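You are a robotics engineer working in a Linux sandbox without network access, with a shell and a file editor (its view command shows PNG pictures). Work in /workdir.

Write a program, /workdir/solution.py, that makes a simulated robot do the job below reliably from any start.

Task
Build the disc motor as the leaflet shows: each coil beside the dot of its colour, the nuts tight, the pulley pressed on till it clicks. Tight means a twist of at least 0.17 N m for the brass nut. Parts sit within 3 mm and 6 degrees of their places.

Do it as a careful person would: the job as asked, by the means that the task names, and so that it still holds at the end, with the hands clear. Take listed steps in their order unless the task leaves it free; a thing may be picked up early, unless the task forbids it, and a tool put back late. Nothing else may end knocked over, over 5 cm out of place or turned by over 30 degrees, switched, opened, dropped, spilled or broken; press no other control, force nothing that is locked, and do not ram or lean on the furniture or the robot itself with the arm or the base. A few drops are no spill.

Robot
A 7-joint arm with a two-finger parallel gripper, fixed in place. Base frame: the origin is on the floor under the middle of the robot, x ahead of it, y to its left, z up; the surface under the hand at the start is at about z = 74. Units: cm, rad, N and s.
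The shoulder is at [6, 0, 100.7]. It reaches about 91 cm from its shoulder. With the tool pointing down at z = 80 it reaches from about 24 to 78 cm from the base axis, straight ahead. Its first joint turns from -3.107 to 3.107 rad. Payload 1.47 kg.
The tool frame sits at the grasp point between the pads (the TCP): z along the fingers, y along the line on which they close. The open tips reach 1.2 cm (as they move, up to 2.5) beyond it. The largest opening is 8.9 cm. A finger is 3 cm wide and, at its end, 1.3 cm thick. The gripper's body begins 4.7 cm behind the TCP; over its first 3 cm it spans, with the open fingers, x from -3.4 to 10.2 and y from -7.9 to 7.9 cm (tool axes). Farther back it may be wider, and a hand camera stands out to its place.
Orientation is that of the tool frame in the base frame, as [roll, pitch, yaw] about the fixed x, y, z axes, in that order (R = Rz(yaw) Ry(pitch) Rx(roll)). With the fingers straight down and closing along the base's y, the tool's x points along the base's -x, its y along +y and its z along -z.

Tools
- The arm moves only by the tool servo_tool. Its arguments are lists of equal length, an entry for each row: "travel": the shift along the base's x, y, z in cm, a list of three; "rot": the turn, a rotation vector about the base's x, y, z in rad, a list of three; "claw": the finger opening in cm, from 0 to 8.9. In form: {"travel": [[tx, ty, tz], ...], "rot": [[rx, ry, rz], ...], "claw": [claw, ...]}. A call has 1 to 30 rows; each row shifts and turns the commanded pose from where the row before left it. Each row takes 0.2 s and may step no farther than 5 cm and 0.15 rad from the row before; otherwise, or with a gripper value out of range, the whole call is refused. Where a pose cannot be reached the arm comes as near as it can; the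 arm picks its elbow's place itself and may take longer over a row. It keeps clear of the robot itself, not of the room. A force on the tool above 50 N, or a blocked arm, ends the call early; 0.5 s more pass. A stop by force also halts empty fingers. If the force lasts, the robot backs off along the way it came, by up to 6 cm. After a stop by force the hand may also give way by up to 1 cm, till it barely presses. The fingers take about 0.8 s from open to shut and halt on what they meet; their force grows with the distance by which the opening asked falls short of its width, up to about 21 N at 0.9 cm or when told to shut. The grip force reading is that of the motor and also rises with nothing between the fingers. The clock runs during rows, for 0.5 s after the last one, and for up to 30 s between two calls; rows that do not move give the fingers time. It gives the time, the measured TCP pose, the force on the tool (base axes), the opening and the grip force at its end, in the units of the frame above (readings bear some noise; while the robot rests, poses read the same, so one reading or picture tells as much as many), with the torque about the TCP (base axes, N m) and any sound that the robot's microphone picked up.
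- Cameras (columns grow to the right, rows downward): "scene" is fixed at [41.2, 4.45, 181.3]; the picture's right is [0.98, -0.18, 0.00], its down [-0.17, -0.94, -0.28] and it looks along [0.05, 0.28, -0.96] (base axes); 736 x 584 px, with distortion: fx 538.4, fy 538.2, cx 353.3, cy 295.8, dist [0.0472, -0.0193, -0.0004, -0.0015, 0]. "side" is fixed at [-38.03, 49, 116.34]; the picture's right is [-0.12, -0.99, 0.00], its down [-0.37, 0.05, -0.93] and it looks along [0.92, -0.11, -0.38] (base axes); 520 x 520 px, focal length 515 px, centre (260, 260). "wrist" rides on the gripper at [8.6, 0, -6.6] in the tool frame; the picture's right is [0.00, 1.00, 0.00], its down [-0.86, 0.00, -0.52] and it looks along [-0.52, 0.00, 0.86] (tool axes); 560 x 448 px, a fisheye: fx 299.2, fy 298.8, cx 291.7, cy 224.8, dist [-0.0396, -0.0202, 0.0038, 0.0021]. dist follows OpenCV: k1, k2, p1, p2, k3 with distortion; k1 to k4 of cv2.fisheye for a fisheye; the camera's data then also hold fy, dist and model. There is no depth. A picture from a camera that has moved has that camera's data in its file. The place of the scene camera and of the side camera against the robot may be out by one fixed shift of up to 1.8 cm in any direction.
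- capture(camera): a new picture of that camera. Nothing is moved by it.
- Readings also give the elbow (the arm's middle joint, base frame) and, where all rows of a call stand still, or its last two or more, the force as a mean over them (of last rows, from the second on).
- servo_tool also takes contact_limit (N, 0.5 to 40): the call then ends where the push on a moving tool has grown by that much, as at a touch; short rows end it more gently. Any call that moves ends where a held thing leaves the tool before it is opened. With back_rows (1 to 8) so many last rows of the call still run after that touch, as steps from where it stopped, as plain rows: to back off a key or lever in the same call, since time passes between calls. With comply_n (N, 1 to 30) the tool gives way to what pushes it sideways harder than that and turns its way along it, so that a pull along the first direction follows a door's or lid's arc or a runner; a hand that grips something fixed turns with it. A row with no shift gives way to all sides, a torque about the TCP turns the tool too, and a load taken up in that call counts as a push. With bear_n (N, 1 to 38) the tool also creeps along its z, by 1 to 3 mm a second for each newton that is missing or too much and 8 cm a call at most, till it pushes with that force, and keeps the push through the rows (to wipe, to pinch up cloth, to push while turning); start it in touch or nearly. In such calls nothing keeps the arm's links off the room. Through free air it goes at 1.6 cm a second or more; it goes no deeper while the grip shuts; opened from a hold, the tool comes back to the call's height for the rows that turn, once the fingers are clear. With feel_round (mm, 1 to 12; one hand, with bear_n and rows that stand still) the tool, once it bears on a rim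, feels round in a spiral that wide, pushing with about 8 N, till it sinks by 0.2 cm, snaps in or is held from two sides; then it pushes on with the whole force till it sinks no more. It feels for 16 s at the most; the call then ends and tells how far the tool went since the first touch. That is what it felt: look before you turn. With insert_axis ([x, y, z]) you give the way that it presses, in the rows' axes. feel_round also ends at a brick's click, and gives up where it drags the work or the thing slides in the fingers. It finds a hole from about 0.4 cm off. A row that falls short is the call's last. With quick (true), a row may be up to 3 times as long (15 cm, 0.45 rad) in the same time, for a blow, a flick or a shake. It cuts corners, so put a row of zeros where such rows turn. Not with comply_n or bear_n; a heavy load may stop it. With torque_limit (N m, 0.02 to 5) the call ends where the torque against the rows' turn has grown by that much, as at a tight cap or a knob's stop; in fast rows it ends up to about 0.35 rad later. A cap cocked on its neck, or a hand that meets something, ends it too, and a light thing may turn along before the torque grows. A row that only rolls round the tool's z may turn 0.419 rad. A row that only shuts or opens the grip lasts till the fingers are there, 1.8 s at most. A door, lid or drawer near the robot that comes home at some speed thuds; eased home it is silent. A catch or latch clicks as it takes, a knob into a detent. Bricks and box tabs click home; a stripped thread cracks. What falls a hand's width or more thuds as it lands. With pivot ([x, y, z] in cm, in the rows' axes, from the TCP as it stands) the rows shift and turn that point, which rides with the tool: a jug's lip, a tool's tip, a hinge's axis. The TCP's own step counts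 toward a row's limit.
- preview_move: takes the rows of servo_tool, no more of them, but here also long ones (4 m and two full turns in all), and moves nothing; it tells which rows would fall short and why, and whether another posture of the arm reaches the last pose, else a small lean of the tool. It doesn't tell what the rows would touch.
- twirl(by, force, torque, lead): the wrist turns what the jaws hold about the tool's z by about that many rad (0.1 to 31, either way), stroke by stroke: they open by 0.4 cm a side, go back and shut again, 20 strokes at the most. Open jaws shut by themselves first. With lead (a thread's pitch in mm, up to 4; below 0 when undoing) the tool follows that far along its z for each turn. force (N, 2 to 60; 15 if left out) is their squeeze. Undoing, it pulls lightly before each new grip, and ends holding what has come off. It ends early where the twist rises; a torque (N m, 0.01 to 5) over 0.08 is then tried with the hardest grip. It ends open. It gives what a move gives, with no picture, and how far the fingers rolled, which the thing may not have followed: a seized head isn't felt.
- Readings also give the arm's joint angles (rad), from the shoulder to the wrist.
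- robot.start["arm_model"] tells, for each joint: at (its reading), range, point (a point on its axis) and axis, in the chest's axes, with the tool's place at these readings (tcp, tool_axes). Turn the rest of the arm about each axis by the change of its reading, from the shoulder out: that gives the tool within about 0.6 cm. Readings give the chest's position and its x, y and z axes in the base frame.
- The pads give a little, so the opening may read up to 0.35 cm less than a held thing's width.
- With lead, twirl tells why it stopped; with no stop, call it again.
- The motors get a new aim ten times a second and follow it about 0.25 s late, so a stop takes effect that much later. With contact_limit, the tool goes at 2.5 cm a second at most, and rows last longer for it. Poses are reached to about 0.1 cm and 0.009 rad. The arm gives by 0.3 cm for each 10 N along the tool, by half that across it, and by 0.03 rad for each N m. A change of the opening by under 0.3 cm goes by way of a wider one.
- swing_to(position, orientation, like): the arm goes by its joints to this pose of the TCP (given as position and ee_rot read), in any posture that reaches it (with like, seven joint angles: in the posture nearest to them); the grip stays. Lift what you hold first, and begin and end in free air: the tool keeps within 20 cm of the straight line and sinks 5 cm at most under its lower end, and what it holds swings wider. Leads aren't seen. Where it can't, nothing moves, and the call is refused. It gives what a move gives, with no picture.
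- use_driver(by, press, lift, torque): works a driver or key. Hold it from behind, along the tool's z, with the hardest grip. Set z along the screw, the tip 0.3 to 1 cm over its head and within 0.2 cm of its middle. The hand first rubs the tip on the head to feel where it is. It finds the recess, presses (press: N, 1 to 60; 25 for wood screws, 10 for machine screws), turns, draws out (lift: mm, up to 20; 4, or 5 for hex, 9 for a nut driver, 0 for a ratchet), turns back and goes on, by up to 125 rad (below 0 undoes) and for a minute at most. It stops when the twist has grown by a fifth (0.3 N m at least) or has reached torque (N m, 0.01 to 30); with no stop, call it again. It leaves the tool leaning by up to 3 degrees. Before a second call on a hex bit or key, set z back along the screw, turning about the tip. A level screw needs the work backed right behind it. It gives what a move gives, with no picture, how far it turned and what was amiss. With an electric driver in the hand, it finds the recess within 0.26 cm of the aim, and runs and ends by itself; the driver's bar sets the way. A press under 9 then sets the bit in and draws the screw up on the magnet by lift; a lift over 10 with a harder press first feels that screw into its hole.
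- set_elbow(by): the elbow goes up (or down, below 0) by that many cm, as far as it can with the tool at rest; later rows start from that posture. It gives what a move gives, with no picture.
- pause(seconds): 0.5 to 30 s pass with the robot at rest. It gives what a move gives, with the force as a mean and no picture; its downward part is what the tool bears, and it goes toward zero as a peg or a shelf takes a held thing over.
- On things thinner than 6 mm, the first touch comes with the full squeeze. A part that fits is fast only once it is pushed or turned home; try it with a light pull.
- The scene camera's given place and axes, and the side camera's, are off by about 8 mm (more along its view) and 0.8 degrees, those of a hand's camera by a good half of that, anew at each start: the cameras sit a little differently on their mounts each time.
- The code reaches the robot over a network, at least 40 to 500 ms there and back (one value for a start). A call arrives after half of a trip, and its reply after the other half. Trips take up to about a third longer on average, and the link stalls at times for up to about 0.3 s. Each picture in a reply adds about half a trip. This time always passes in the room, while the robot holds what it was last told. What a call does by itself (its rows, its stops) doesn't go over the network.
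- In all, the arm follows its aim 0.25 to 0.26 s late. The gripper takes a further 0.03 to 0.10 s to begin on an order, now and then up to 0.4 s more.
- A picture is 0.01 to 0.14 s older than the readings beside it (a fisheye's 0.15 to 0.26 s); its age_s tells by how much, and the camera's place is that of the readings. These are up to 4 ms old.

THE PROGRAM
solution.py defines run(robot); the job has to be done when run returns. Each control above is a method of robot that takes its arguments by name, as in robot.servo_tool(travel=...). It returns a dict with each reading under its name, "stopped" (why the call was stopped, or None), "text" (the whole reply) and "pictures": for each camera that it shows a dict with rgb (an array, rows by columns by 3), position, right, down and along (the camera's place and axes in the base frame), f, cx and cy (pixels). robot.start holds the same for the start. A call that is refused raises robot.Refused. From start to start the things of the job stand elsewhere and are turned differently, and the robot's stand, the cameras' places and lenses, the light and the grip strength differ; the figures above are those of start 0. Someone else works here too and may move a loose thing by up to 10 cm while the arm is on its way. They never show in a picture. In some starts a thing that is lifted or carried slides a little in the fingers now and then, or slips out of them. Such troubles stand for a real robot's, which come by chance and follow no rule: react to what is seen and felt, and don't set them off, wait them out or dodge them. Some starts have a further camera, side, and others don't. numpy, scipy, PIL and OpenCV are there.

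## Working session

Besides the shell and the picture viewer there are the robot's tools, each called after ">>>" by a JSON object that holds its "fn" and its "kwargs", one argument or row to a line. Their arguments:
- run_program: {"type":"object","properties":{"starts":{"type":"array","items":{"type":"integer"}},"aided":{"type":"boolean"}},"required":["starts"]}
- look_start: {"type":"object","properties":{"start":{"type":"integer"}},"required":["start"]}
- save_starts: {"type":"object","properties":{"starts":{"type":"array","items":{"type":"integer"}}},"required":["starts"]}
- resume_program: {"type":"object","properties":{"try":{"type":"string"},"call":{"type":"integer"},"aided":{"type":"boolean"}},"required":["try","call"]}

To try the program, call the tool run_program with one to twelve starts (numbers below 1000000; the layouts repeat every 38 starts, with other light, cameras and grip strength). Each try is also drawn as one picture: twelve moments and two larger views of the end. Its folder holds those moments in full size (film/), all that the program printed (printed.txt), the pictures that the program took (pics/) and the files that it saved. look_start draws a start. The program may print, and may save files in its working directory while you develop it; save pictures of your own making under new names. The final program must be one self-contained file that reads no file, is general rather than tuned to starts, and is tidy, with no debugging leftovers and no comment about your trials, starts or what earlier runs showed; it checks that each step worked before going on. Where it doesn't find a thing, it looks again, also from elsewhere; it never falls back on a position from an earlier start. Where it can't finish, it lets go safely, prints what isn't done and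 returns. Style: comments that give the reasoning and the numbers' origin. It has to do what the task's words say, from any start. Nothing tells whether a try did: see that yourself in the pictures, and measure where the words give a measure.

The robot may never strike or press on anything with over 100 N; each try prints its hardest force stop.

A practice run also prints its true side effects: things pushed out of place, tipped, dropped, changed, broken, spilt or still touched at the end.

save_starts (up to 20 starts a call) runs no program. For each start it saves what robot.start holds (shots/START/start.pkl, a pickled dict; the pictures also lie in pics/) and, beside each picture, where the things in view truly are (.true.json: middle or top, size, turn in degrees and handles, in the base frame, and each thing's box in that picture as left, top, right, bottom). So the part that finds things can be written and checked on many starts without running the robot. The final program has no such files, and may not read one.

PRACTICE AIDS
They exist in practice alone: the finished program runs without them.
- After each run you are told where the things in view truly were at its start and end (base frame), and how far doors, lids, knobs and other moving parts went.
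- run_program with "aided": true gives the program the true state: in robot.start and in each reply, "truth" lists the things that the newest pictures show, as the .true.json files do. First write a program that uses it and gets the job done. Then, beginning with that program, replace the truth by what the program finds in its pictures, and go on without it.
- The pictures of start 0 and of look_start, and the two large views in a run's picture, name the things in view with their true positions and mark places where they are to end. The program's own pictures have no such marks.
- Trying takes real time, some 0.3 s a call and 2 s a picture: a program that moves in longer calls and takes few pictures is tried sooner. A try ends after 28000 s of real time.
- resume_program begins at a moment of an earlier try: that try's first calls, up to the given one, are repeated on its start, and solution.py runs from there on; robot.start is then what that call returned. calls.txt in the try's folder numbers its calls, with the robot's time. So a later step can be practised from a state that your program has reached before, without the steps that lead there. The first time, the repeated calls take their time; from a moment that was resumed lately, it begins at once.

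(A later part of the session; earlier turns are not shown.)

```bash
cd /workdir; cat src/a_head.py src/a_log.py src/b_shapes.py src/d_arm.py
```

```text
"""Assemble the disc motor with a 7-joint arm, a parallel gripper and the wrist camera.

Units are cm, rad, N and s. A pose is a 4 x 4 matrix in the base frame.
"""
from collections import Counter, namedtuple
from itertools import count, product

import cv2
import numpy as np
from scipy.ndimage import gaussian_filter
from scipy.optimize import least_squares
from scipy.spatial import cKDTree
from scipy.spatial.transform import Rotation

TAU = 2 * np.pi
UP = np.array([0.0, 0.0, 1.0])


# ---------------------------------------------------------------- geometry

def wrap(angle, period=TAU):
    return (angle + period / 2) % period - period / 2


def heading(angle):
    return np.array([np.cos(angle), np.sin(angle), 0.0])


def make_pose(position=(0, 0, 0), turn=(0, 0, 0)):
    pose = np.eye(4)
    pose[:3, :3] = cv2.Rodrigues(np.array(turn, float))[0]
    pose[:3, 3] = position
    return pose


def apply(pose, points):
    return np.asarray(points, float) @ pose[:3, :3].T + pose[:3, 3]


def yaw_of(pose):
    return np.arctan2(pose[1, 0], pose[0, 0])


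def lean_of(pose):
    return np.arccos(np.clip(pose[2, 2], -1, 1))


def nudged(pose, step):
    """The pose shifted by step[:3] and turned about its own origin by step[3:], in base axes."""
    result = make_pose(pose[:3, 3] + step[:3], step[3:])
    result[:3, :3] = result[:3, :3] @ pose[:3, :3]
    return result


def around(radius, degrees):
    return [tuple(radius * heading(a)[:2]) for a in np.radians(degrees)]

import pickle, time, os  #DBG
np.set_printoptions(precision=2, suppress=True, linewidth=250, legacy='1.25')  #DBG
LOG = None  #DBG
def log(*a):  #DBG
    print(*[round(x, 2) if isinstance(x, float) else x for x in a], file=LOG, flush=True)  #DBG

# ---------------------------------------------------------------- the kit

class Shape:
    """A part as upright cylinders and edges, with the origin under the middle of its foot.

    drums (x, y, radius, bottom, top) are real cylinders and give edges; fill only stands in for
    other matter, which hides things and is in the way. rings (x, y, radius, z) and lines
    (from, to) are further edges.
    """

    def __init__(self, drums=(), rings=(), lines=(), fill=()):
        self.drums = np.array(drums, float).reshape(-1, 5)
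        self.solids = np.array([*drums, *fill], float).reshape(-1, 5)
        self.radius = (np.hypot(*self.solids[:, :2].T) + self.solids[:, 2]).max()
        self.height = self.solids[:, 4].max()
        self.middle = self.height / 2 * UP
        self.extent = np.hypot(self.radius, self.height / 2)
        self.rings = list(rings)  #DBG
        self.hulls = [np.array(self.skin_of(*solid)) for solid in self.solids]
        self.skin = np.vstack(self.hulls)
        points, tangents = [], []
        for x, y, r, z in [*rings, *[(x, y, r, z) for x, y, r, *ends in drums for z in ends]]:
            a = np.linspace(0, TAU, int(np.clip(TAU * r / 0.2, 14, 90)), endpoint=False)
            points.append(np.c_[x + r * np.cos(a), y + r * np.sin(a), np.full(len(a), z)])
            tangents.append(np.c_[-np.sin(a), np.cos(a), 0 * a])
        for start, end in np.array(lines, float).reshape(-1, 2, 3):
            length = np.linalg.norm(end - start)
            points.append(np.linspace(start, end, int(np.clip(length / 0.3, 6, 40))))
            tangents.append(np.tile((end - start) / length, (len(points[-1]), 1)))
        self.points, self.tangents = np.vstack(points), np.vstack(tangents)

    @staticmethod
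    def skin_of(x, y, r, bottom, top):
        """Points on a cylinder's side and ends, close enough together that no finger fits between."""
        circles = [(r, z) for z in np.linspace(top, bottom, int((top - bottom) / 1.5) + 2)]
        circles += [(inner, z) for inner in np.arange(0, r - 0.4, 0.8) for z in (bottom, top)]
        return [(x + dx, y + dy, z) for radius, z in circles
                for dx, dy in around(radius, np.linspace(0, 360, int(10 * radius) + 4)[1:])]

    def edges(self, eye):
        """Edge points and their tangents, with the outlines that the drums show to this eye."""
        points, tangents = [self.points], [self.tangents]
        for x, y, r, bottom, top in self.drums:
            distance = np.hypot(eye[0] - x, eye[1] - y)
            z = np.arange(bottom + 0.15, top - 0.1, 0.25)
            if distance > 1.5 * r:
                for side in (-1, 1):
                    a = np.arctan2(eye[1] - y, eye[0] - x) + side * np.arccos(r / distance)
                    points.append([x, y, 0] + r * heading(a) + np.outer(z, UP))
                    tangents.append(np.tile(UP, (len(z), 1)))
        return np.vstack(points), np.vstack(tangents)

    def hides(self, points, eye):
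        """Which points have a solid, shrunk by 0.4 mm, between them and the eye (own frame)."""
        ray = eye - points
        x, y, r, bottom, top = self.solids.T[:, :, None]
        dx, dy = points[:, 0] - x, points[:, 1] - y
        a = ray[:, 0] ** 2 + ray[:, 1] ** 2 + 1e-9
        b = (dx * ray[:, 0] + dy * ray[:, 1]) / a
        root = np.sqrt(np.maximum(b * b - (dx * dx + dy * dy - (r - 0.04) ** 2) / a, 0))
        rise = ray[:, 2] + 1e-9
        low, high = (bottom + 0.04 - points[:, 2]) / rise, (top - 0.04 - points[:, 2]) / rise
        enter = np.maximum(np.maximum(-b - root, np.minimum(low, high)), 0)
        leave = np.minimum(np.minimum(-b + root, np.maximum(low, high)), 1)
        return (enter < leave).any(0)


POLES = around(4.4, range(0, 360, 60))
DOTS = around(7.1, range(0, 360, 60))
STUDS = around(8.0, (90, 210, 330))
WINDOWS = around(4.6, (90, 210, 330))
DECK = 1.8
RACK_HOLES = (-7.2, -2.4, 2.4, 7.2)

SHAPES = {
    'stator': Shape(
        drums=[*[(*p, 0.68, DECK, 4.25) for p in POLES], *[(*p, 0.29, DECK, 9.0) for p in STUDS]],
        rings=[(0, 0, 9.2, DECK), (0, 0, 1.45, 2.35), *[(*p, 0.57, DECK) for p in DOTS]],
        fill=[(0, 0, 9.2, 0, DECK), (0, 0, 1.85, DECK, 2.3),
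              *[(x, -8.1, 1.2, DECK, 3.2) for x in (-1.2, 0, 1.2)]]),  # the terminal block
    'bearing': Shape([(0, 0, 1.39, 0, 1.2)], [(0, 0, r, z) for r in (1.15, 0.82, 0.62) for z in (0, 1.2)]),
    'coil': Shape([(0, 0, 1.59, 0.05, 2.43)], [(0, 0, 0.76, z) for z in (0.05, 2.43)]),
    'shaft': Shape([(0, 0, 0.58, 0.05, 1.1), (0, 0, 0.89, 1.1, 2.68), (0, 0, 0.58, 2.68, 8.1)],
                   [(0, 0, 0.47, 8.24)]),
    'rotor': Shape([(0, 0, 5.55, 0.05, 0.78), (0, 0, 1.38, 0.78, 2.15)], [(0, 0, 0.7, 2.15)]),
    'sleeve': Shape([(0, 0, 0.78, 0.05, 5.2)], [(0, 0, 0.41, z) for z in (0.05, 5.2)]),
    'plate': Shape(
        drums=[(0, 0, 1.99, 0.45, 1.28), *[(*p, 0.88, 0.45, 0.73) for p in STUDS]],
        rings=[(0, 0, 1.49, 1.22), *[(*p, 1.19, 0.42) for p in WINDOWS],
               *[(*p, 0.38, 0.73) for p in STUDS]],
        lines=[[5.2 * heading(a) + s * heading(a + TAU / 4) + 0.4 * UP for s in (-6.8, 6.8)]
               for a in np.radians((30, 150, 270))],
        fill=[(0, 0, 5.2, 0, 0.4), *[(*p, 2.8, 0, 0.4) for p in around(4.8, (90, 210, 330))],
              *[(*p, 1.2, 0, 0.4) for p in STUDS]]),
    'nut': Shape([(0, 0, 0.7, 0.03, 0.86), (0, 0, 1.22, 0.86, 1.99)], [(0, 0, 0.34, z) for z in (0.03, 1.99)]),
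    'pulley': Shape([(0, 0, 1.69, 0.03, 0.33), (0, 0, 1.69, 1.27, 1.59)], [(0, 0, 0.6, 0.03)],
                    fill=[(0, 0, 1.2, 0.33, 1.27)]),
    'rack': Shape(
        rings=[(x, 0, 0.88, 1.15) for x in RACK_HOLES],
        lines=[[(-10, y, 1.15), (10, y, 1.15)] for y in (-1.5, 1.5)]
        + [[(x, -1.4, 1.15), (x, 1.4, 1.15)] for x in (-10.05, 10.05)],
        fill=[(x, y, 0.75, 0, 1.15) for x in np.linspace(-9.4, 9.4, 24) for y in (-0.8, 0.8)]),
    # A 42 x 30 cm sheet on a stand: its foot runs along x, and it leans back by 31 degrees.
    'leaflet': Shape(
        lines=[[(-21, 0, 0.2), (21, 0, 0.2)], *[[(x, 0, 0.2), (x, 15.45, 25.9)] for x in (-21, 21)]],
        fill=[(x, y, 1.5, 1.66 * y - 2.5, 1.66 * y) for x in np.linspace(-19.5, 19.5, 15)
              for y in np.arange(1.5, 16, 2.0)]),
}

TWO_ENDED = ('bearing', 'coil', 'sleeve')  # the same either way up


class Thing:
    def __init__(self, kind, pose, colour=None):
        self.kind, self.pose, self.colour = kind, pose, colour
        self.shape = SHAPES[kind]
        self.score = 0.0

    @property
    def position(self):
        return self.pose[:3, 3]

    @property
    def middle(self):
        return apply(self.pose, self.shape.middle)

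    @property
    def skin(self):
        return apply(self.pose, self.shape.skin)

    @property
    def upright(self):
        return lean_of(self.pose) < 0.08

    def flipped(self):
        return Thing(self.kind, self.pose @ make_pose(2 * self.shape.middle, (np.pi, 0, 0)), self.colour)

    def local(self, points):
        return (points - self.position) @ self.pose[:3, :3]


def apart(one, other):
    """The level distance between the circles that enclose two things."""
    return np.hypot(*(one.position - other.position)[:2]) - one.shape.radius - other.shape.radius


# ---------------------------------------------------------------- the arm

# An aim is the array [x, y, z, yaw, tilt]. yaw is the side of the hand on which the camera
# stands; a tilt above 0 swings the fingers up toward that side. The fingers always close level.

# Link lengths, from the robot's arm_model.
SHOULDER = np.array([6.0, 0.0, 100.7])
UPPER_ARM, FOREARM, WRIST_OFFSET, HAND_LENGTH = 29.77, 35.12, 7.6, 24.68
STRETCH = UPPER_ARM + FOREARM - 0.9  # kept in hand, as a straight elbow steers badly
ROLL_LIMIT = 2.85                    # the last joint ends at 3.1 rad
OPEN = 8.9
BENCH_HEIGHT = 74.0                  # as given; the calibration measures it

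# Palm, camera, flange and wrist (offset to any side) as x, y and z spans in the tool frame.
BODY = [((-3.8, 3.8), (-6.6, 6.6), (-16, -5.2)), ((3, 10.3), (-2.6, 2.6), (-13, -4.7)),
        ((-7, 7), (-6, 6), (-30, -12)), ((-12, 12), (-12, 12), (-30, -20.5))]
# The tilts at which camera and wrist just clear the bench. They are a right angle apart, so a
# lying part gripped at one of them stands at the other.
STEEPEST = (-0.55, 1.02)


class Trouble(Exception):
    """A step didn't work out; the bench has to be looked over before the next try."""


def bearing_of(point):
    return np.arctan2(point[1] - SHOULDER[1], point[0] - SHOULDER[0])


def range_of(point):
    return np.hypot(point[0] - SHOULDER[0], point[1] - SHOULDER[1])


def polar_aim(bearing, distance, z, yaw, tilt):
    return np.array([*(SHOULDER + distance * heading(bearing))[:2], z, yaw, tilt])


def hand_pose(aim):
    pose = make_pose(aim[:3])
    pose[:3, :3] = Rotation.from_euler('xyz', [np.pi, -aim[4], aim[3]]).as_matrix()
    return pose


def raised(aim, by):
    return aim + [0, 0, by, 0, 0]


def overhead(aim):
    """Above everything on the bench, the leaflet included, and not too close to the shoulder."""
    distance = max(range_of(aim), 30 + 22 * np.sin(aim[4]))
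    return within_reach(polar_aim(bearing_of(aim), distance, max(aim[2], 103), *aim[3:]))


def squared(aim):
    """The aim, turned into the plane of the arm."""
    return np.array([*aim[:3], bearing_of(aim), aim[4]])


def folded(aim):
    """Whether the wrist is bent past straight, as steep tilts need."""
    return aim[4] > 0.55 and upright_posture(aim)[5] < -0.15


def wrist_distance(aim):
    """From the shoulder to the wrist joint, with the wrist's offset turned toward the shoulder."""
    axis = hand_pose(aim)[:3, 2]
    flange = aim[:3] - HAND_LENGTH * axis - SHOULDER
    along = flange @ axis
    return np.hypot(along, np.linalg.norm(flange - along * axis) - WRIST_OFFSET)


def reachable(aim, slack=0.0):
    """Not too far, too near or by the robot's body; a steep tilt only roughly in the arm's plane."""
    sideways = abs(aim[3] - bearing_of(aim)) > (0.6 if aim[4] > 0.55 else 1.3 if aim[4] < -0.3 else np.pi)
    return (17 < wrist_distance(aim) < STRETCH + slack and abs(bearing_of(aim)) < 2.15
            and upright_posture(aim)[5] > -1.5 and not sideways)


def within_reach(aim):
    """The aim, drawn in toward the shoulder as far as needed."""
    while wrist_distance(aim) > STRETCH + 0.3 and range_of(aim) > 30:
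        aim = polar_aim(bearing_of(aim), range_of(aim) - 0.3, *aim[2:])
    return aim


def upright_posture(aim):
    """Joint angles with the elbow straight above the line to the hand, which leaves the last
    joint its whole range. The two constants are the bends built into upper arm and forearm."""
    bearing, axis = bearing_of(aim), hand_pose(aim)[:3, 2]
    pitch = np.arctan2(axis @ heading(bearing), -axis[2])
    out = range_of(aim) - HAND_LENGTH * np.sin(pitch) - WRIST_OFFSET * np.cos(pitch)
    up = aim[2] - SHOULDER[2] + HAND_LENGTH * np.cos(pitch) - WRIST_OFFSET * np.sin(pitch)
    span = np.clip(np.hypot(out, up), 10, STRETCH)
    elbow = np.arccos((span ** 2 - UPPER_ARM ** 2 - FOREARM ** 2) / (2 * UPPER_ARM * FOREARM))
    upper = np.arctan2(out, up) - np.arccos((UPPER_ARM ** 2 + span ** 2 - FOREARM ** 2) / (2 * UPPER_ARM * span))
    second, fourth = upper - 0.1773, elbow + 0.1773 + 0.2226
    return [bearing, second, 0.0, fourth, 0.0, np.pi - pitch - second - fourth, bearing - aim[3]]


def path(start, end, step):
    """Aims from start to end, on an arc round the shoulder, no more than step or 0.14 rad apart."""
    a, b = ([bearing_of(aim), range_of(aim), *aim[2:]] for aim in (start, end))
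    length = np.linalg.norm([(b[0] - a[0]) * max(a[1], b[1]), b[1] - a[1], b[2] - a[2]])
    count = int(max(length / step, np.hypot(b[3] - a[3], b[4] - a[4]) / 0.14)) + 1
    return [polar_aim(*values) for values in np.linspace(a, b, count + 1)[1:]]


def clearance(aim, boxes, points):
    """The least distance from the points to boxes that ride on the hand; below 0 in overlap."""
    hand = hand_pose(aim)
    local = ((points - hand[:3, 3]) @ hand[:3, :3]).astype(np.float32)
    local = local[(np.abs(local[:, :2]) < 15).all(1) & (local[:, 2] < 12)]
    boxes = np.array(boxes, np.float32)
    out = np.maximum(boxes[:, None, :, 0] - local, local - boxes[:, None, :, 1])
    return (np.linalg.norm(np.maximum(out, 0), axis=2) + np.minimum(out.max(2), 0)).min(initial=5)


def lowest(aim, boxes):
    """The height of the boxes' lowest corner."""
    return aim[2] + (np.array(boxes) * hand_pose(aim)[2, :3, None]).min(2).sum(1).min()


class Arm:
    """Keeps the commanded aim, as servo_tool takes only steps from the last one."""

    def __init__(self, robot):
        self.robot = robot
        self.claw = OPEN
        self.mount, self.mat = MOUNT, None
        self.aim = None
        self.sounds = ''
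        self.note(robot.start)

    def note(self, reply):
        self.reply, self.gap = reply, reply['finger_gap']
        self.sounds += str(reply.get('heard') or '')
        self.hand = make_pose(reply['position'])
        self.hand[:3, :3] = Rotation.from_euler('xyz', reply['ee_rot']).as_matrix()
        if self.aim is not None: log('   ', reply['clock'], self.hand[:3, 3], 'e', self.hand[:3, 3] - self.aim[:3], (Rotation.from_matrix(self.hand[:3, :3] @ hand_pose(self.aim)[:3, :3].T).as_rotvec() * 100).round(1), 'F', np.array(reply['force']), 'g', self.gap, 'f', reply['finger_force'], 'q', np.array(reply['joint angles'])[[2, 4, 5, 6]], (reply['stopped'] or '')[:110], reply.get('heard', ''))  #DBG
        return reply

    def catch_up(self, rough_yaw=None):
        """After a call that ended early or steered itself, the aim is where the hand now is.
        A rough yaw, or else the last joint, tells which whole turn the hand is in."""
        position = self.hand[:3, 3]
        if rough_yaw is None:
            rough_yaw = bearing_of(position) - self.reply['joint angles'][6]
        self.aim = np.array([*position, rough_yaw + wrap(yaw_of(self.hand) - rough_yaw),
                             np.arctan2(self.hand[2, 0], -self.hand[2, 2])])

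    @property
    def contorted(self):
        """At steep tilts the servo may turn the wrist over; undoing that takes a wide sweep."""
        return abs(self.reply['joint angles'][4]) > 1.3

    @property
    def stray(self):
        """How far the hand may stray while a swing puts the posture right. The joints' geometry
        gives 1.3 cm for 0.6 rad of the upper arm's twist and 3.2 cm for 0.8 rad."""
        angles = self.reply['joint angles']
        return 5 * max(abs(angles[2]), abs(angles[4]) / 2) ** 2

    def swing(self, aim):
        """Go to the aim by the joints. This also sets the posture and wipes out summed errors."""
        orientation = Rotation.from_matrix(hand_pose(aim)[:3, :3]).as_euler('xyz')
        reply = self.robot.swing_to(position=aim[:3].tolist(), orientation=orientation.tolist(),
                                    like=[float(angle) for angle in upright_posture(aim)])
        self.aim = aim
        if self.note(reply)['stopped']:
            self.catch_up()
            raise Trouble(reply['stopped'])

    def swing_over(self, goal):
        """Rise, and swing in the arm's plane to high above the goal. A swing that changes the
        tilt by much would sag, and be refused."""
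        self.move(overhead(self.aim))
        start, end = ([bearing_of(aim), range_of(aim), aim[4]] for aim in (self.aim, goal))
        for bearing, distance, tilt in np.linspace(start, end, int(abs(end[2] - start[2]) / 0.55) + 2)[1:]:
            aim = overhead(polar_aim(bearing, distance, 0, bearing, tilt))
            if not self.try_swing(aim):
                self.move(aim)

    def try_swing(self, aim):
        try:
            self.swing(aim)
        except self.robot.Refused:
            log('REFUSED', aim)  #DBG
            return False
        return True

    def rows(self, aims, **options):
        """Run through the aims, one row each; tells why that ended early, if it did."""
        for first in range(0, len(aims), 30):
            part = [self.aim, *aims[first:first + 30]]
            poses = [hand_pose(aim) for aim in part]
            pairs = list(zip(poses, poses[1:]))
            reply = self.robot.servo_tool(
                travel=[(b[:3, 3] - a[:3, 3]).tolist() for a, b in pairs],
                rot=[Rotation.from_matrix(b[:3, :3] @ a[:3, :3].T).as_rotvec().tolist() for a, b in pairs],
                claw=[self.claw] * len(pairs), **options)
            self.aim = part[-1]
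            stopped = self.note(reply)['stopped'] or ('out of reach' in reply['text'] and 'out of reach')
            if stopped:
                if stopped == 'out of reach': log('SHORT', [l for l in reply['text'].split('\n') if 'out of' in l])  #DBG
                self.catch_up(part[np.argmin([np.abs(pose - self.hand).sum() for pose in poses])][3])
                return stopped
        return None

    def move(self, *aims, step=3.0, **options):
        starts = (self.aim, *aims)
        return self.rows([aim for a, b in zip(starts, aims) for aim in path(a, b, step)], **options)

    def grip(self, opening):
        self.claw = opening
        self.rows([self.aim])

    def look(self):
        """A picture lags the readings by up to 0.26 s, so the arm has to come to rest first."""
        self.note(self.robot.pause(seconds=0.5))
        picture = self.robot.capture(camera='wrist')['pictures']['wrist']
        view = View(picture, self.hand[:3, 3], self.gap, self.mount)
        if self.mat is not None:
            view.set_mat(self.mat)
        self.looks = getattr(self, 'looks', 0) + 1; log('look', self.looks)  #DBG
        job = self.job; pickle.dump(dict(pic={k: v for k, v in picture.items() if k != 'rgb'}, tcp=self.hand[:3, 3], gap=self.gap, mount=self.mount, mat=self.mat, things=[(t.kind, t.pose, t.colour) for t in (job.things() if job.stator else [])], held=job.held and (job.held.kind, job.grasp, job.held.colour)), DUMP); DUMP.flush()  #DBG
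        return view

    def look_from(self, aims):
        """A view from each of the aims that the arm can get to."""
        return [self.look() for aim in aims if self.try_swing(aim)]
```

```bash
cd /workdir; sed -n 1,430p src/e_job.py
```

```text
# ---------------------------------------------------------------- the job

# width: where the part is gripped. tips: height of the finger tips above its foot, which keeps
# them off whatever stands round its seat. span: the stretch of its axis that has this width.
# slack: a lean from which it falls back on its foot, about half of that at which it topples.
Grip = namedtuple('Grip', 'width tips span slack')
GRIPS = {'bearing': Grip(2.8, 0.65, (0.1, 1.1), 0.6), 'coil': Grip(3.2, 1.35, (0.1, 2.3), 0.5),
         'shaft': Grip(1.2, 6.1, (4.5, 7.0), 0), 'rotor': Grip(2.8, 1.0, (1.1, 2.1), 0),
         'sleeve': Grip(1.6, 3.2, (2.8, 4.8), 0), 'plate': Grip(4.0, 0.6, (0.65, 1.25), 0),
         'nut': Grip(2.5, 0.9, (0.9, 1.9), 0.25), 'pulley': Grip(3.4, 0.3, (0.1, 1.5), 0.6)}
# A way to grip a part; plain if the hand is upright on an upright part, as most seats need it.
Plan = namedtuple('Plan', 'merit room aim width opening plain')

ROLLS = np.linspace(-ROLL_LIMIT, ROLL_LIMIT, 39)
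TRIES = 8  # for each part
STROKE, PITCH, THREAD = 5.4, 0.1, 8.3  # one turn of the wrist; the studs' pitch; where a nut bites


class Seat:
    """A part's place on the stator; entry is the height at which its foot first meets anything."""

    def __init__(self, name, kind, place, height, entry):
        self.name, self.kind, self.place, self.height, self.entry = name, kind, place, height, entry
        self.colour, self.done = None, False


def leaflet_steps():
    """The seats in the leaflet's order. Heights are above the stator's foot."""
    middle, shaft_top, stud_top = (0, 0), 10.1, 9.0
    return [Seat('lower bearing', 'bearing', middle, DECK, 2.35),
            *[Seat('coil', 'coil', pole, DECK, 4.3) for pole in POLES],
            Seat('shaft', 'shaft', middle, 1.9, 3.0),
            Seat('rotor', 'rotor', middle, 4.55, shaft_top),
            *[Seat('sleeve', 'sleeve', stud, DECK, stud_top) for stud in STUDS],
            Seat('bearing plate', 'plate', middle, 7.0, shaft_top),
            Seat('upper bearing', 'bearing', middle, 7.4, shaft_top),
            *[Seat('nut', 'nut', stud, 7.7, stud_top) for stud in STUDS],
            Seat('pulley', 'pulley', middle, 8.9, shaft_top)]


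def aim_with(tool_point, point, yaw, tilt):
    """The aim that brings a point of the hand to a point of the room."""
    return np.array([*(point - hand_pose([0, 0, 0, yaw, tilt])[:3, :3] @ tool_point), yaw, tilt])


def way_to_rest(kind, axis):
    """For a held part with this axis (tool frame): the least lean at which the hand can put it
    down (upright, lying or on its head), and the hand's tilt for that, as mild as may be."""
    if abs(axis[1]) > 0.7:  # held by its ends
        return TAU / 4, 0.0
    for lean in (0, TAU / 4, -TAU / 4, np.pi):
        exact = wrap(np.arctan2(axis[0], -axis[2]) + lean)
        slack = min(GRIPS[kind].slack, 0.25 if lean else 1)
        tilt = np.clip(np.clip(exact, STEEPEST[0], 0.6), exact - slack, exact + slack)
        if STEEPEST[0] - 0.1 < tilt < STEEPEST[1] + 0.15:
            return abs(lean), tilt


def upright_plans(thing, points, rolls, tilts):
    """Grasps from above. A tilted hand reaches farther, but pinches with its fingers' low corners."""
    width, tips, *_ = GRIPS[thing.kind]
    for tilt, roll in lattice(tilts, rolls):
        yaw, ahead = bearing_of(thing.position) + roll, max(0.4, 1.5 - 2.2 * tilt)
        height = tips if thing.kind == 'plate' else max(0.3, tips - ahead * np.tan(tilt))
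        corner = thing.position - ahead * heading(yaw) + height * UP
        aim = aim_with([-1.5, 0, finger_tip(width)], corner, yaw, tilt)
        if reachable(aim) and reachable(raised(aim, 4)):
            for spare in (1.4, 0.7):
                room = clearance(aim, finger_boxes(width + spare) + BODY, points)
                merit = 4 * min(room, 0.4) + min(room, 1.5) + 0.4 * spare - 0.1 * abs(roll)
                yield Plan(merit - (1.5 + tilt) * (tilt > 0), room, aim, width, width + spare, tilt == 0)


def awkward_plans(thing, points, table):
    """Grasps of a fallen or hemmed-in part. The fingers close level, so they must close across
    its axis, or along it if it lies flat. Grasps that can bring it nearer to upright rank first."""
    shape, axis, bearing = thing.shape, thing.pose[:3, 2], bearing_of(thing.middle)
    width, _, span, _ = GRIPS[thing.kind]
    line = apply(thing.pose, np.outer(np.linspace(*span, 9), UP))
    along = np.arctan2(axis[1], axis[0]) - bearing
    rolls = ROLLS[1::3] if abs(axis[2]) > 0.99 else wrap(along + np.array([0, np.pi]))
    ways = [(roll, width, line) for roll in rolls]
    if abs(axis[2]) < 0.1 and shape.height < 6:
        ends = thing.middle + np.outer(np.linspace(-0.6, 0.6, 9), UP)
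        ways += [(wrap(along + side), shape.height, ends) for side in (-TAU / 4, TAU / 4)]
    points, tilts = np.vstack([points, thing.skin]), (*STEEPEST, -0.4, -0.2, 0, 0.25, 0.5, 0.65, 0.82)
    for (roll, width, line), tilt in product(ways, tilts):
        axes, tip = hand_pose([0, 0, 0, bearing + roll, tilt])[:3, :3], finger_tip(width)
        lean, last_tilt = way_to_rest(thing.kind, axis @ axes)
        progress = lean < lean_of(thing.pose) - 0.7
        last_height = -((thing.skin - line[4]) @ axes @ hand_pose([0, 0, 0, 0, last_tilt])[2, :3]).min()
        for x in np.arange(-2.0, 2.1, 0.2):
            # The fingers' low corners must clear the bench now, and when the part is put down.
            deepest = min((height - 0.12 - 1.55 * abs(np.sin(t)) - x * np.sin(t)) / np.cos(t)
                          for height, t in ((line[4, 2] - table, tilt), (last_height, last_tilt)))
            for depth, spare in product({min(deepest, 1.4), min(deepest, 0.4)}, (1.4, 0.7)):
                held = (line - line[4]) @ axes + [x, 0, tip - depth]
                cover = (np.mean((np.abs(held[:, 0]) < 1.4) & (held[:, 2] < tip - 0.1))
                         * np.linalg.norm(line[8] - line[0]))
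                aim = aim_with(held[4], line[4], bearing + roll, tilt)
                if (abs(roll) < ROLL_LIMIT and cover > 0.4 and lowest(aim, BODY) > table + 0.5
                        and reachable(aim) and reachable(raised(aim, 4))):
                    room = clearance(aim, finger_boxes(width + spare) + BODY, points)
                    merit = (30 * min(room, 0.08) + 7 * min(room, 0.25) + min(room, 0.7)
                             + min(cover, 1.2) + min(1.5 - abs(x), depth, 0.7)
                             + 2.5 * progress - 0.5 * (width != GRIPS[thing.kind].width)
                             - 0.1 * abs(roll) - 0.7 * max(abs(tilt), abs(last_tilt)) ** 2)
                    yield Plan(merit, room, aim, width, width + spare, False)


class Job:
    def __init__(self, robot):
        self.arm = Arm(robot)
        self.arm.job = self  #DBG
        self.seats = leaflet_steps()
        self.stator = None
        self.fixtures, self.loose = [], []
        # The part in the hand, its pose in the hand's frame and the fingers' gap on it.
        self.held = self.grasp = self.width = None
        self.bench = None  # an outline that is known to lie on the bench
        self.first_views = []
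        # For getting a part back: where the hand lost it, and the places and grasps tried in vain.
        self.last_seen, self.searched, self.fumbled = self.arm.hand[:3, 3], [], []
        # The scene camera is pointed at the work, which tells where to look. Its axis is followed
        # down to the bench's given height.
        scene = robot.start['pictures']['scene']
        eye, along = np.array(scene['position']), np.array(scene['along'])
        self.facing = bearing_of(eye + along * (BENCH_HEIGHT - eye[2]) / along[2])

    @property
    def table(self):
        return self.stator.position[2]

    def seat_position(self, seat, height):
        return apply(self.stator.pose, [*seat.place, height])

    def seated(self, seat):
        return Thing(seat.kind, self.stator.pose @ make_pose([*seat.place, seat.height]), seat.colour)

    def motor(self):
        return [self.stator, *[self.seated(seat) for seat in self.seats if seat.done]]

    def things(self, but=None):
        return [thing for thing in (*self.motor(), *self.fixtures, *self.loose) if thing is not but]

    def obstacles(self, but=None):
        """Points on all that is in the way. The hand comes from above, so overhangs reach down."""
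        overhangs = [part.skin - depth * UP for part in self.motor()[1:] if part.shape.radius > 5
                     for depth in (1.5, 3.0)]
        return np.vstack([thing.skin for thing in self.things(but)] + overhangs)

    # ------------------------------------------------------------ moving about

    def travel(self, goal):
        """Up, across and down, as low as what stands on the way allows."""
        arm, points = self.arm, self.obstacles()
        boxes = finger_boxes(max(arm.claw, arm.gap)) + BODY
        if self.held:
            skin = apply(self.grasp, self.held.shape.skin)
            boxes.append(np.transpose([skin.min(0), skin.max(0)]))

        def clear(aim, margin=1.0):
            return lowest(aim, boxes) > self.table + margin and clearance(aim, boxes, points) > margin

        def across(first, last, step):
            return [within_reach(aim) for aim in path(first, last, step)]

        def crossing(start, end):
            for z in np.arange(min(start[2], end[2], 105), 106, 0.75):
                first, last = (within_reach(raised(aim, max(0, z - aim[2]))) for aim in (start, end))
                if clear(first) and clear(last) and all(map(clear, across(first, last, 1.5))):
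                    break
            return first, last

        def go(first, last):
            # The servo cuts corners by what it covers in its 0.25 s lag, so they get a row of rest.
            stopped = arm.rows(path(arm.aim, first, 2.0) + [first] + across(first, last, 3.0))
            self.check_grip()
            if stopped not in (None, 'out of reach'):
                raise Trouble(f'the arm was stopped on its way ({stopped})')

        log('travel', goal)  #DBG
        if self.held and DROPS.get(self.step): self.drop_test(*crossing(arm.aim, goal))  #DBG
        if arm.contorted or folded(arm.aim) or folded(goal):
            # Passing through straight, the servo would turn the wrist over.
            go(*crossing(arm.aim, squared(arm.aim)))
            arm.swing_over(goal)
            first, last = crossing(squared(goal), goal)
            go(first, last)
        else:
            first, last = crossing(arm.aim, goal)
            go(first, last)
            # On a long way the servo lets the elbow wander; a swing puts the posture right.
            if abs(last[4] * np.sin(last[3] - bearing_of(last))) < 0.1:
                top = last
                while top[2] < 103 and not clear(top, min(0.6 + arm.stray, 4.9)):
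                    top = within_reach(raised(top, 0.75))
                if top is not last:
                    arm.move(top)
                arm.try_swing(top)
        stopped = np.abs(goal - arm.aim).max() > 0.1 and arm.move(last, goal, step=1.5)
        self.check_grip()
        if stopped:
            raise Trouble(f'the arm was stopped on its way ({stopped})')

    def drop_test(self, first, last):  #DBG
        arm = self.arm; share = DROPS[self.step].pop(0); way = path(first, last, 3.5); k = max(1, int(round(share * len(way))))  #DBG
        if share < 0: return  #DBG
        arm.rows(path(arm.aim, first, 2.0) + [first] + way[:k]); arm.claw = arm.gap + 1.5  #DBG
        arm.rows((way[k:k + 2] + [way[min(k + 1, len(way) - 1)]] * 4)[:4]); self.held = None; raise Trouble('TEST DROP')  #DBG

    def withdraw(self):
        """Straight up to above everything, and open."""
        arm = self.arm
        if arm.aim is None:  # the starting posture is not one that aims describe
            arm.note(arm.robot.servo_tool(travel=[[0, 0, max(0, 106 - arm.hand[2, 3]) / 8]] * 8,
                                          rot=[[0, 0, 0]] * 8, claw=[OPEN] * 8))
        else:
            arm.swing_over(arm.aim * [1, 1, 1, 1, 0])
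            arm.grip(OPEN)

    # ------------------------------------------------------------ looking over the bench

    def fan(self, shift):
        """Views straight down from two arcs; the fingers hide different strips in each."""
        self.withdraw()
        # Beyond 1.9 rad the arm would meet the robot's own body.
        bearings = np.linspace(*np.clip(self.facing + shift + np.array([-1.3, 1.3]), -1.9, 1.9), 11)
        if bearing_of(self.arm.hand[:3, 3]) > self.facing:
            bearings = bearings[::-1]
        # 0.543 rad is the camera's own slant.
        views = self.arm.look_from([polar_aim(bearing, (60, 38)[i % 2], 103, bearing, 0.543)
                                    for i, bearing in enumerate(bearings)])
        if len(views) < 3:
            raise Trouble('the arm could not get over the bench')
        return views

    def views_round(self, point):
        """Close views from above and from three sides, well clear of all that is known."""
        views, boxes, points = [], finger_boxes(OPEN) + BODY, self.obstacles()
        self.arm.grip(OPEN)
        for roll, tilt in ((-2.0, 0), (0, 0), (0, 0.5), (2.0, 0)):
            aim = within_reach(aim_with([0, 0, 10.5], point, bearing_of(point) + roll, tilt))
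            while clearance(aim, boxes, points) < 4:
                aim = within_reach(raised(aim, 1))
            if reachable(aim, slack=0.3):
                self.travel(aim)
                views.append(self.arm.look())
        return views

    def first_look(self, views):
        """Find the stator, calibrate the camera on it and read its dots."""
        arm = self.arm
        arm.mat = mat_tint(views)
        for view in views:
            view.set_mat(arm.mat)
        stator = find_stator(views, BENCH_HEIGHT)
        if stator is None or settle(stator, best_views(stator, views, 1), (), 1) < 0.2:
            raise Trouble('the stator was not found')
        # Different rolls and tilts tell the camera's offsets apart from the stator's place.
        aims = [aim_with([0, 0, 15], stator.position + DECK * UP, bearing_of(stator.position) + roll, tilt)
                for roll, tilt in ((0, 0.6), (1.0, 0.35), (2.2, 0), (0, 0), (-1.0, 0.35), (-2.2, 0))]
        aims = [within_reach(raised(aim, max(0, stator.position[2] + 17 - aim[2]))) for aim in aims]
        arm.swing(overhead(aims[0]))
        close = arm.look_from(aims)
        mount = calibrate(stator, close + best_views(stator, views, 3))
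        log('mount', (np.linalg.inv(MOUNT) @ mount)[:3, 3], stator.position, np.degrees(yaw_of(stator.pose)), [round(scores(stator, [v])[0], 2) for v in close])  #DBG
        if len(close) < 4 or min(scores(stator, [view])[0] for view in close) < CONVINCING['stator']:
            raise Trouble('the views of the stator disagree')
        for view in views:
            view.set_mount(mount)
        for seat, dot in zip([seat for seat in self.seats if seat.kind == 'coil'], DOTS):
            points = patch(stator, dot, 0.25, DECK)
            seat.colour = max(COLOURS, key=lambda colour: tone_share(colour, close, points).mean())
        if any(sum(seat.colour == colour for seat in self.seats) != 2 for colour in COLOURS):
            raise Trouble('the dots could not be read')
        arm.mount, self.stator = mount, stator

    def follow_stator(self, views):
        """Find the stator again, which may have been pushed by up to 12 cm and turned."""
        if settle(self.stator, best_views(self.stator, views), self.motor()[1:], 0.6) > CONVINCING['stator']:
            return
        showing = best_views(self.stator, views, 3)
        guesses = [Thing('stator', nudged(self.stator.pose, [0, 0, 0, 0, 0, turn]))
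                   for turn in np.linspace(-0.9, 0.9, 31)]
        self.stator = max(guesses, key=lambda guess: slide(guess, showing, (), 12, 0.4))
        if settle(self.stator, best_views(self.stator, views), (), 0.6) < 0.15:
            raise Trouble('the stator was not found')

    def survey(self, attempt):
        """List the parts that are still to be fitted. Every other attempt repeats the opening views,
        which shows what has changed; the rest look from other places."""
        views = self.fan((0, 0.13, 0, -0.13, 0, 0.3, 0, -0.3)[attempt % 8])
        if self.stator is None:
            self.first_look(views)
            self.first_views = views
        else:
            self.follow_stator(views)
            for view, earlier in product(views, self.first_views):
                if np.linalg.norm(view.eye - earlier.eye) < 0.5:
                    view.set_news(earlier)
        centre = polar_aim(self.facing, 45, self.table, 0, 0)[:3]
        for kind in ('leaflet', 'rack'):
            if all(thing.kind != kind for thing in self.fixtures):
                self.fixtures += find(kind, None, views, centre, [self.stator])[:1]
        self.loose = [thing for thing in self.loose if still_there(thing, views, self.things(thing))]
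        newcomers = []
        for (kind, colour), number in sorted(self.missing().items(), key=lambda item: list(FACES).index(item[0][0])):
            found = find(kind, colour, views, centre, self.things() + newcomers)
            newcomers += [thing for thing in found if self.on_bench(thing.position, 20)][:number]
        for t in self.fixtures + self.loose + newcomers: log('  ', t.kind, t.colour or '', t.position, t.score, 'new' * (t in newcomers))  #DBG
        # From afar a fallen part can pass for a standing one, so doubtful ones get a closer look.
        self.loose += newcomers
        for thing in newcomers:
            if self.bench is not None or thing.score < 1.2 * CONVINCING[thing.kind]:
                self.loose.remove(thing)
                self.examine(thing.kind, thing.colour, thing.middle)
        if self.bench is None:
            self.bench = cv2.convexHull(np.float32([t.position[:2] for t in (self.stator, *self.loose)]))
        for kind, colour in self.missing().elements():
            self.hunt(kind, colour, views, centre)

    def missing(self):
        return (Counter((seat.kind, seat.colour) for seat in self.seats if not seat.done)
                - Counter((thing.kind, thing.colour) for thing in self.loose))

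    def on_bench(self, spot, margin):
        if abs(bearing_of(spot)) > 2.15 or range_of(spot) > 95:
            return False
        return self.bench is None or cv2.pointPolygonTest(self.bench, spot[:2].tolist(), True) > -margin

    def open_seats(self, kind):
        """Poses in which a part of this kind may sit in a seat: home, or not yet pushed or screwed down."""
        return [nudged(self.seated(seat).pose, [0, 0, rise, 0, 0, 0]) for rise in (0, 0.3, 0.6)
                for seat in self.seats if seat.kind == kind and not seat.done]

    def examine(self, kind, colour, centre):
        """Look closely for a part near centre, however it lies, and list it if it is there."""
        views, others = self.views_round(centre), self.things()
        self.searched.append(centre)
        if len(views) < 2:
            return None
        # It may have rolled some way off, but a like tone counts the less the farther off it is.
        places, strength = tone_in_space(kind, colour, views, [*centre[:2], self.table], 7, others)
        best = (strength / (1 + (np.linalg.norm(places - centre, axis=-1) / 2) ** 2)).argmax()
        log('recentre', strength.flat[best], places.reshape(-1, 3)[best] - centre)  #DBG
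        spot = places.reshape(-1, 3)[best]
        if strength.flat[best] > 0.01 and np.linalg.norm(spot - centre) > 5:
            views = self.views_round(spot)
        if strength.flat[best] < 0.01 or len(views) < 2:
            return None
        thing = locate(kind, colour, spot, views, others, self.table, self.open_seats(kind))
        twin = any(np.linalg.norm(thing.middle - other.middle) < 1
                   for other in others if other.kind == kind or other in self.loose)
        log('EXAMINED', kind, thing.score, contrast(thing, views), 'twin' * twin, thing.middle, 'lean', np.degrees(lean_of(thing.pose)))  #DBG
        if twin or not convincing(thing, views):
            return None
        self.searched.pop()
        self.loose.append(thing)
        return thing

    def hunt(self, kind, colour, views, centre):
        """A part that isn't standing on the bench has fallen over, or onto the motor."""
        def promise(pair):
            strength, spot = pair
            tries = sum(np.linalg.norm(spot - searched) < 2.5 for searched in self.searched)
            return strength * 0.25 ** tries / (1 + (np.hypot(*(spot - self.last_seen)[:2]) / 12) ** 2)

        def on_motor(views):
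            return peaks(*tone_in_space(kind, colour, views, self.stator.position, 13, self.things()), 2, 6)

        def found_among(spots):
            log('HUNT', kind, colour, [(round(float(s), 2), round(float(promise((s, p))), 3), p.round(1)) for s, p in sorted(spots, key=promise)[::-1][:5]])  #DBG
            return any(self.examine(kind, colour, max(spots, key=promise)[1]) for _ in spots[:2])

        bench = [pair for pair in spots_on_bench(kind, colour, views, centre, self.things(), 40)
                 if self.on_bench(pair[1], 20)]
        if found_among(bench + on_motor(views)):
            return
        views = self.views_round(self.stator.position + 4 * UP)
        # It may have dropped right into a seat, where little of it shows but its edges.
        for pose in self.open_seats(kind):
            thing = Thing(kind, pose, colour)
            thing.score = fit(thing, views, self.things(), 0.2 * ANY_WAY)
            log('in seat?', kind, thing.position, thing.score, contrast(thing, views))  #DBG
            if convincing(thing, views):
                self.loose.append(thing)
                return
        found_among(bench + on_motor(views))

    def track_stator(self, view, part=None):
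        """Follow a small shift of the stator; part is one more thing that hides it. Once the plate
        is on, some views show little of the stator itself, and the plate stands in."""
        guides = [thing for thing in self.motor() if thing.kind in ('stator', 'plate')]
        for search, guide in product((False, True), guides):
            seen = Thing(guide.kind, guide.pose)
            others = [thing for thing in (*self.things(), part) if thing and thing.kind != guide.kind]
            score = settle(seen, [view], others, 1.5) if search else fit(seen, [view], others, LEVEL_AND_YAW)
            log('stator', score, guide.kind, search, seen.position - guide.position, np.degrees(wrap(yaw_of(seen.pose) - yaw_of(guide.pose))))  #DBG
            if score > 0.3:
                self.stator.pose = seen.pose @ np.linalg.inv(guide.pose) @ self.stator.pose
                return True
        return False

    def check_stator(self, view):
        if not self.track_stator(view, self.held):
            raise Trouble('the stator is not where it was')

    # ------------------------------------------------------------ picking up and setting down

    def plan_grasp(self, thing, rolls=ROLLS):
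        def merit(plan):
            alike = [0.6, 0.6, 0.6, 0.5, 0.1]
            return plan.merit - 2 * sum((np.abs(plan.aim - aim) < alike).all() for aim in self.fumbled)

        points = self.obstacles(thing)
        points = points[np.hypot(*(points - thing.middle).T[:2]) < 35]
        plans = upright_plans(thing, points, rolls, (0, 0.2, 0.35, 0.5, 0.65, 0.8)) if thing.upright else []
        plan = max(plans, key=merit, default=None)
        if not thing.upright or (plan and plan.room < 0.1):
            plans = list(awkward_plans(thing, points, self.table))
            if thing.kind in TWO_ENDED and lean_of(thing.pose) > 0.8:
                # Either end may become the foot; the hand's side of the part then decides.
                plans += awkward_plans(thing.flipped(), points, self.table)
            other = max(plans, key=merit, default=None)
            if plan is None or (other and other.room > plan.room + 0.1):
                plan = other
        log('plan', thing.kind, plan and [np.round(x, 2) for x in plan[:5]])  #DBG
```

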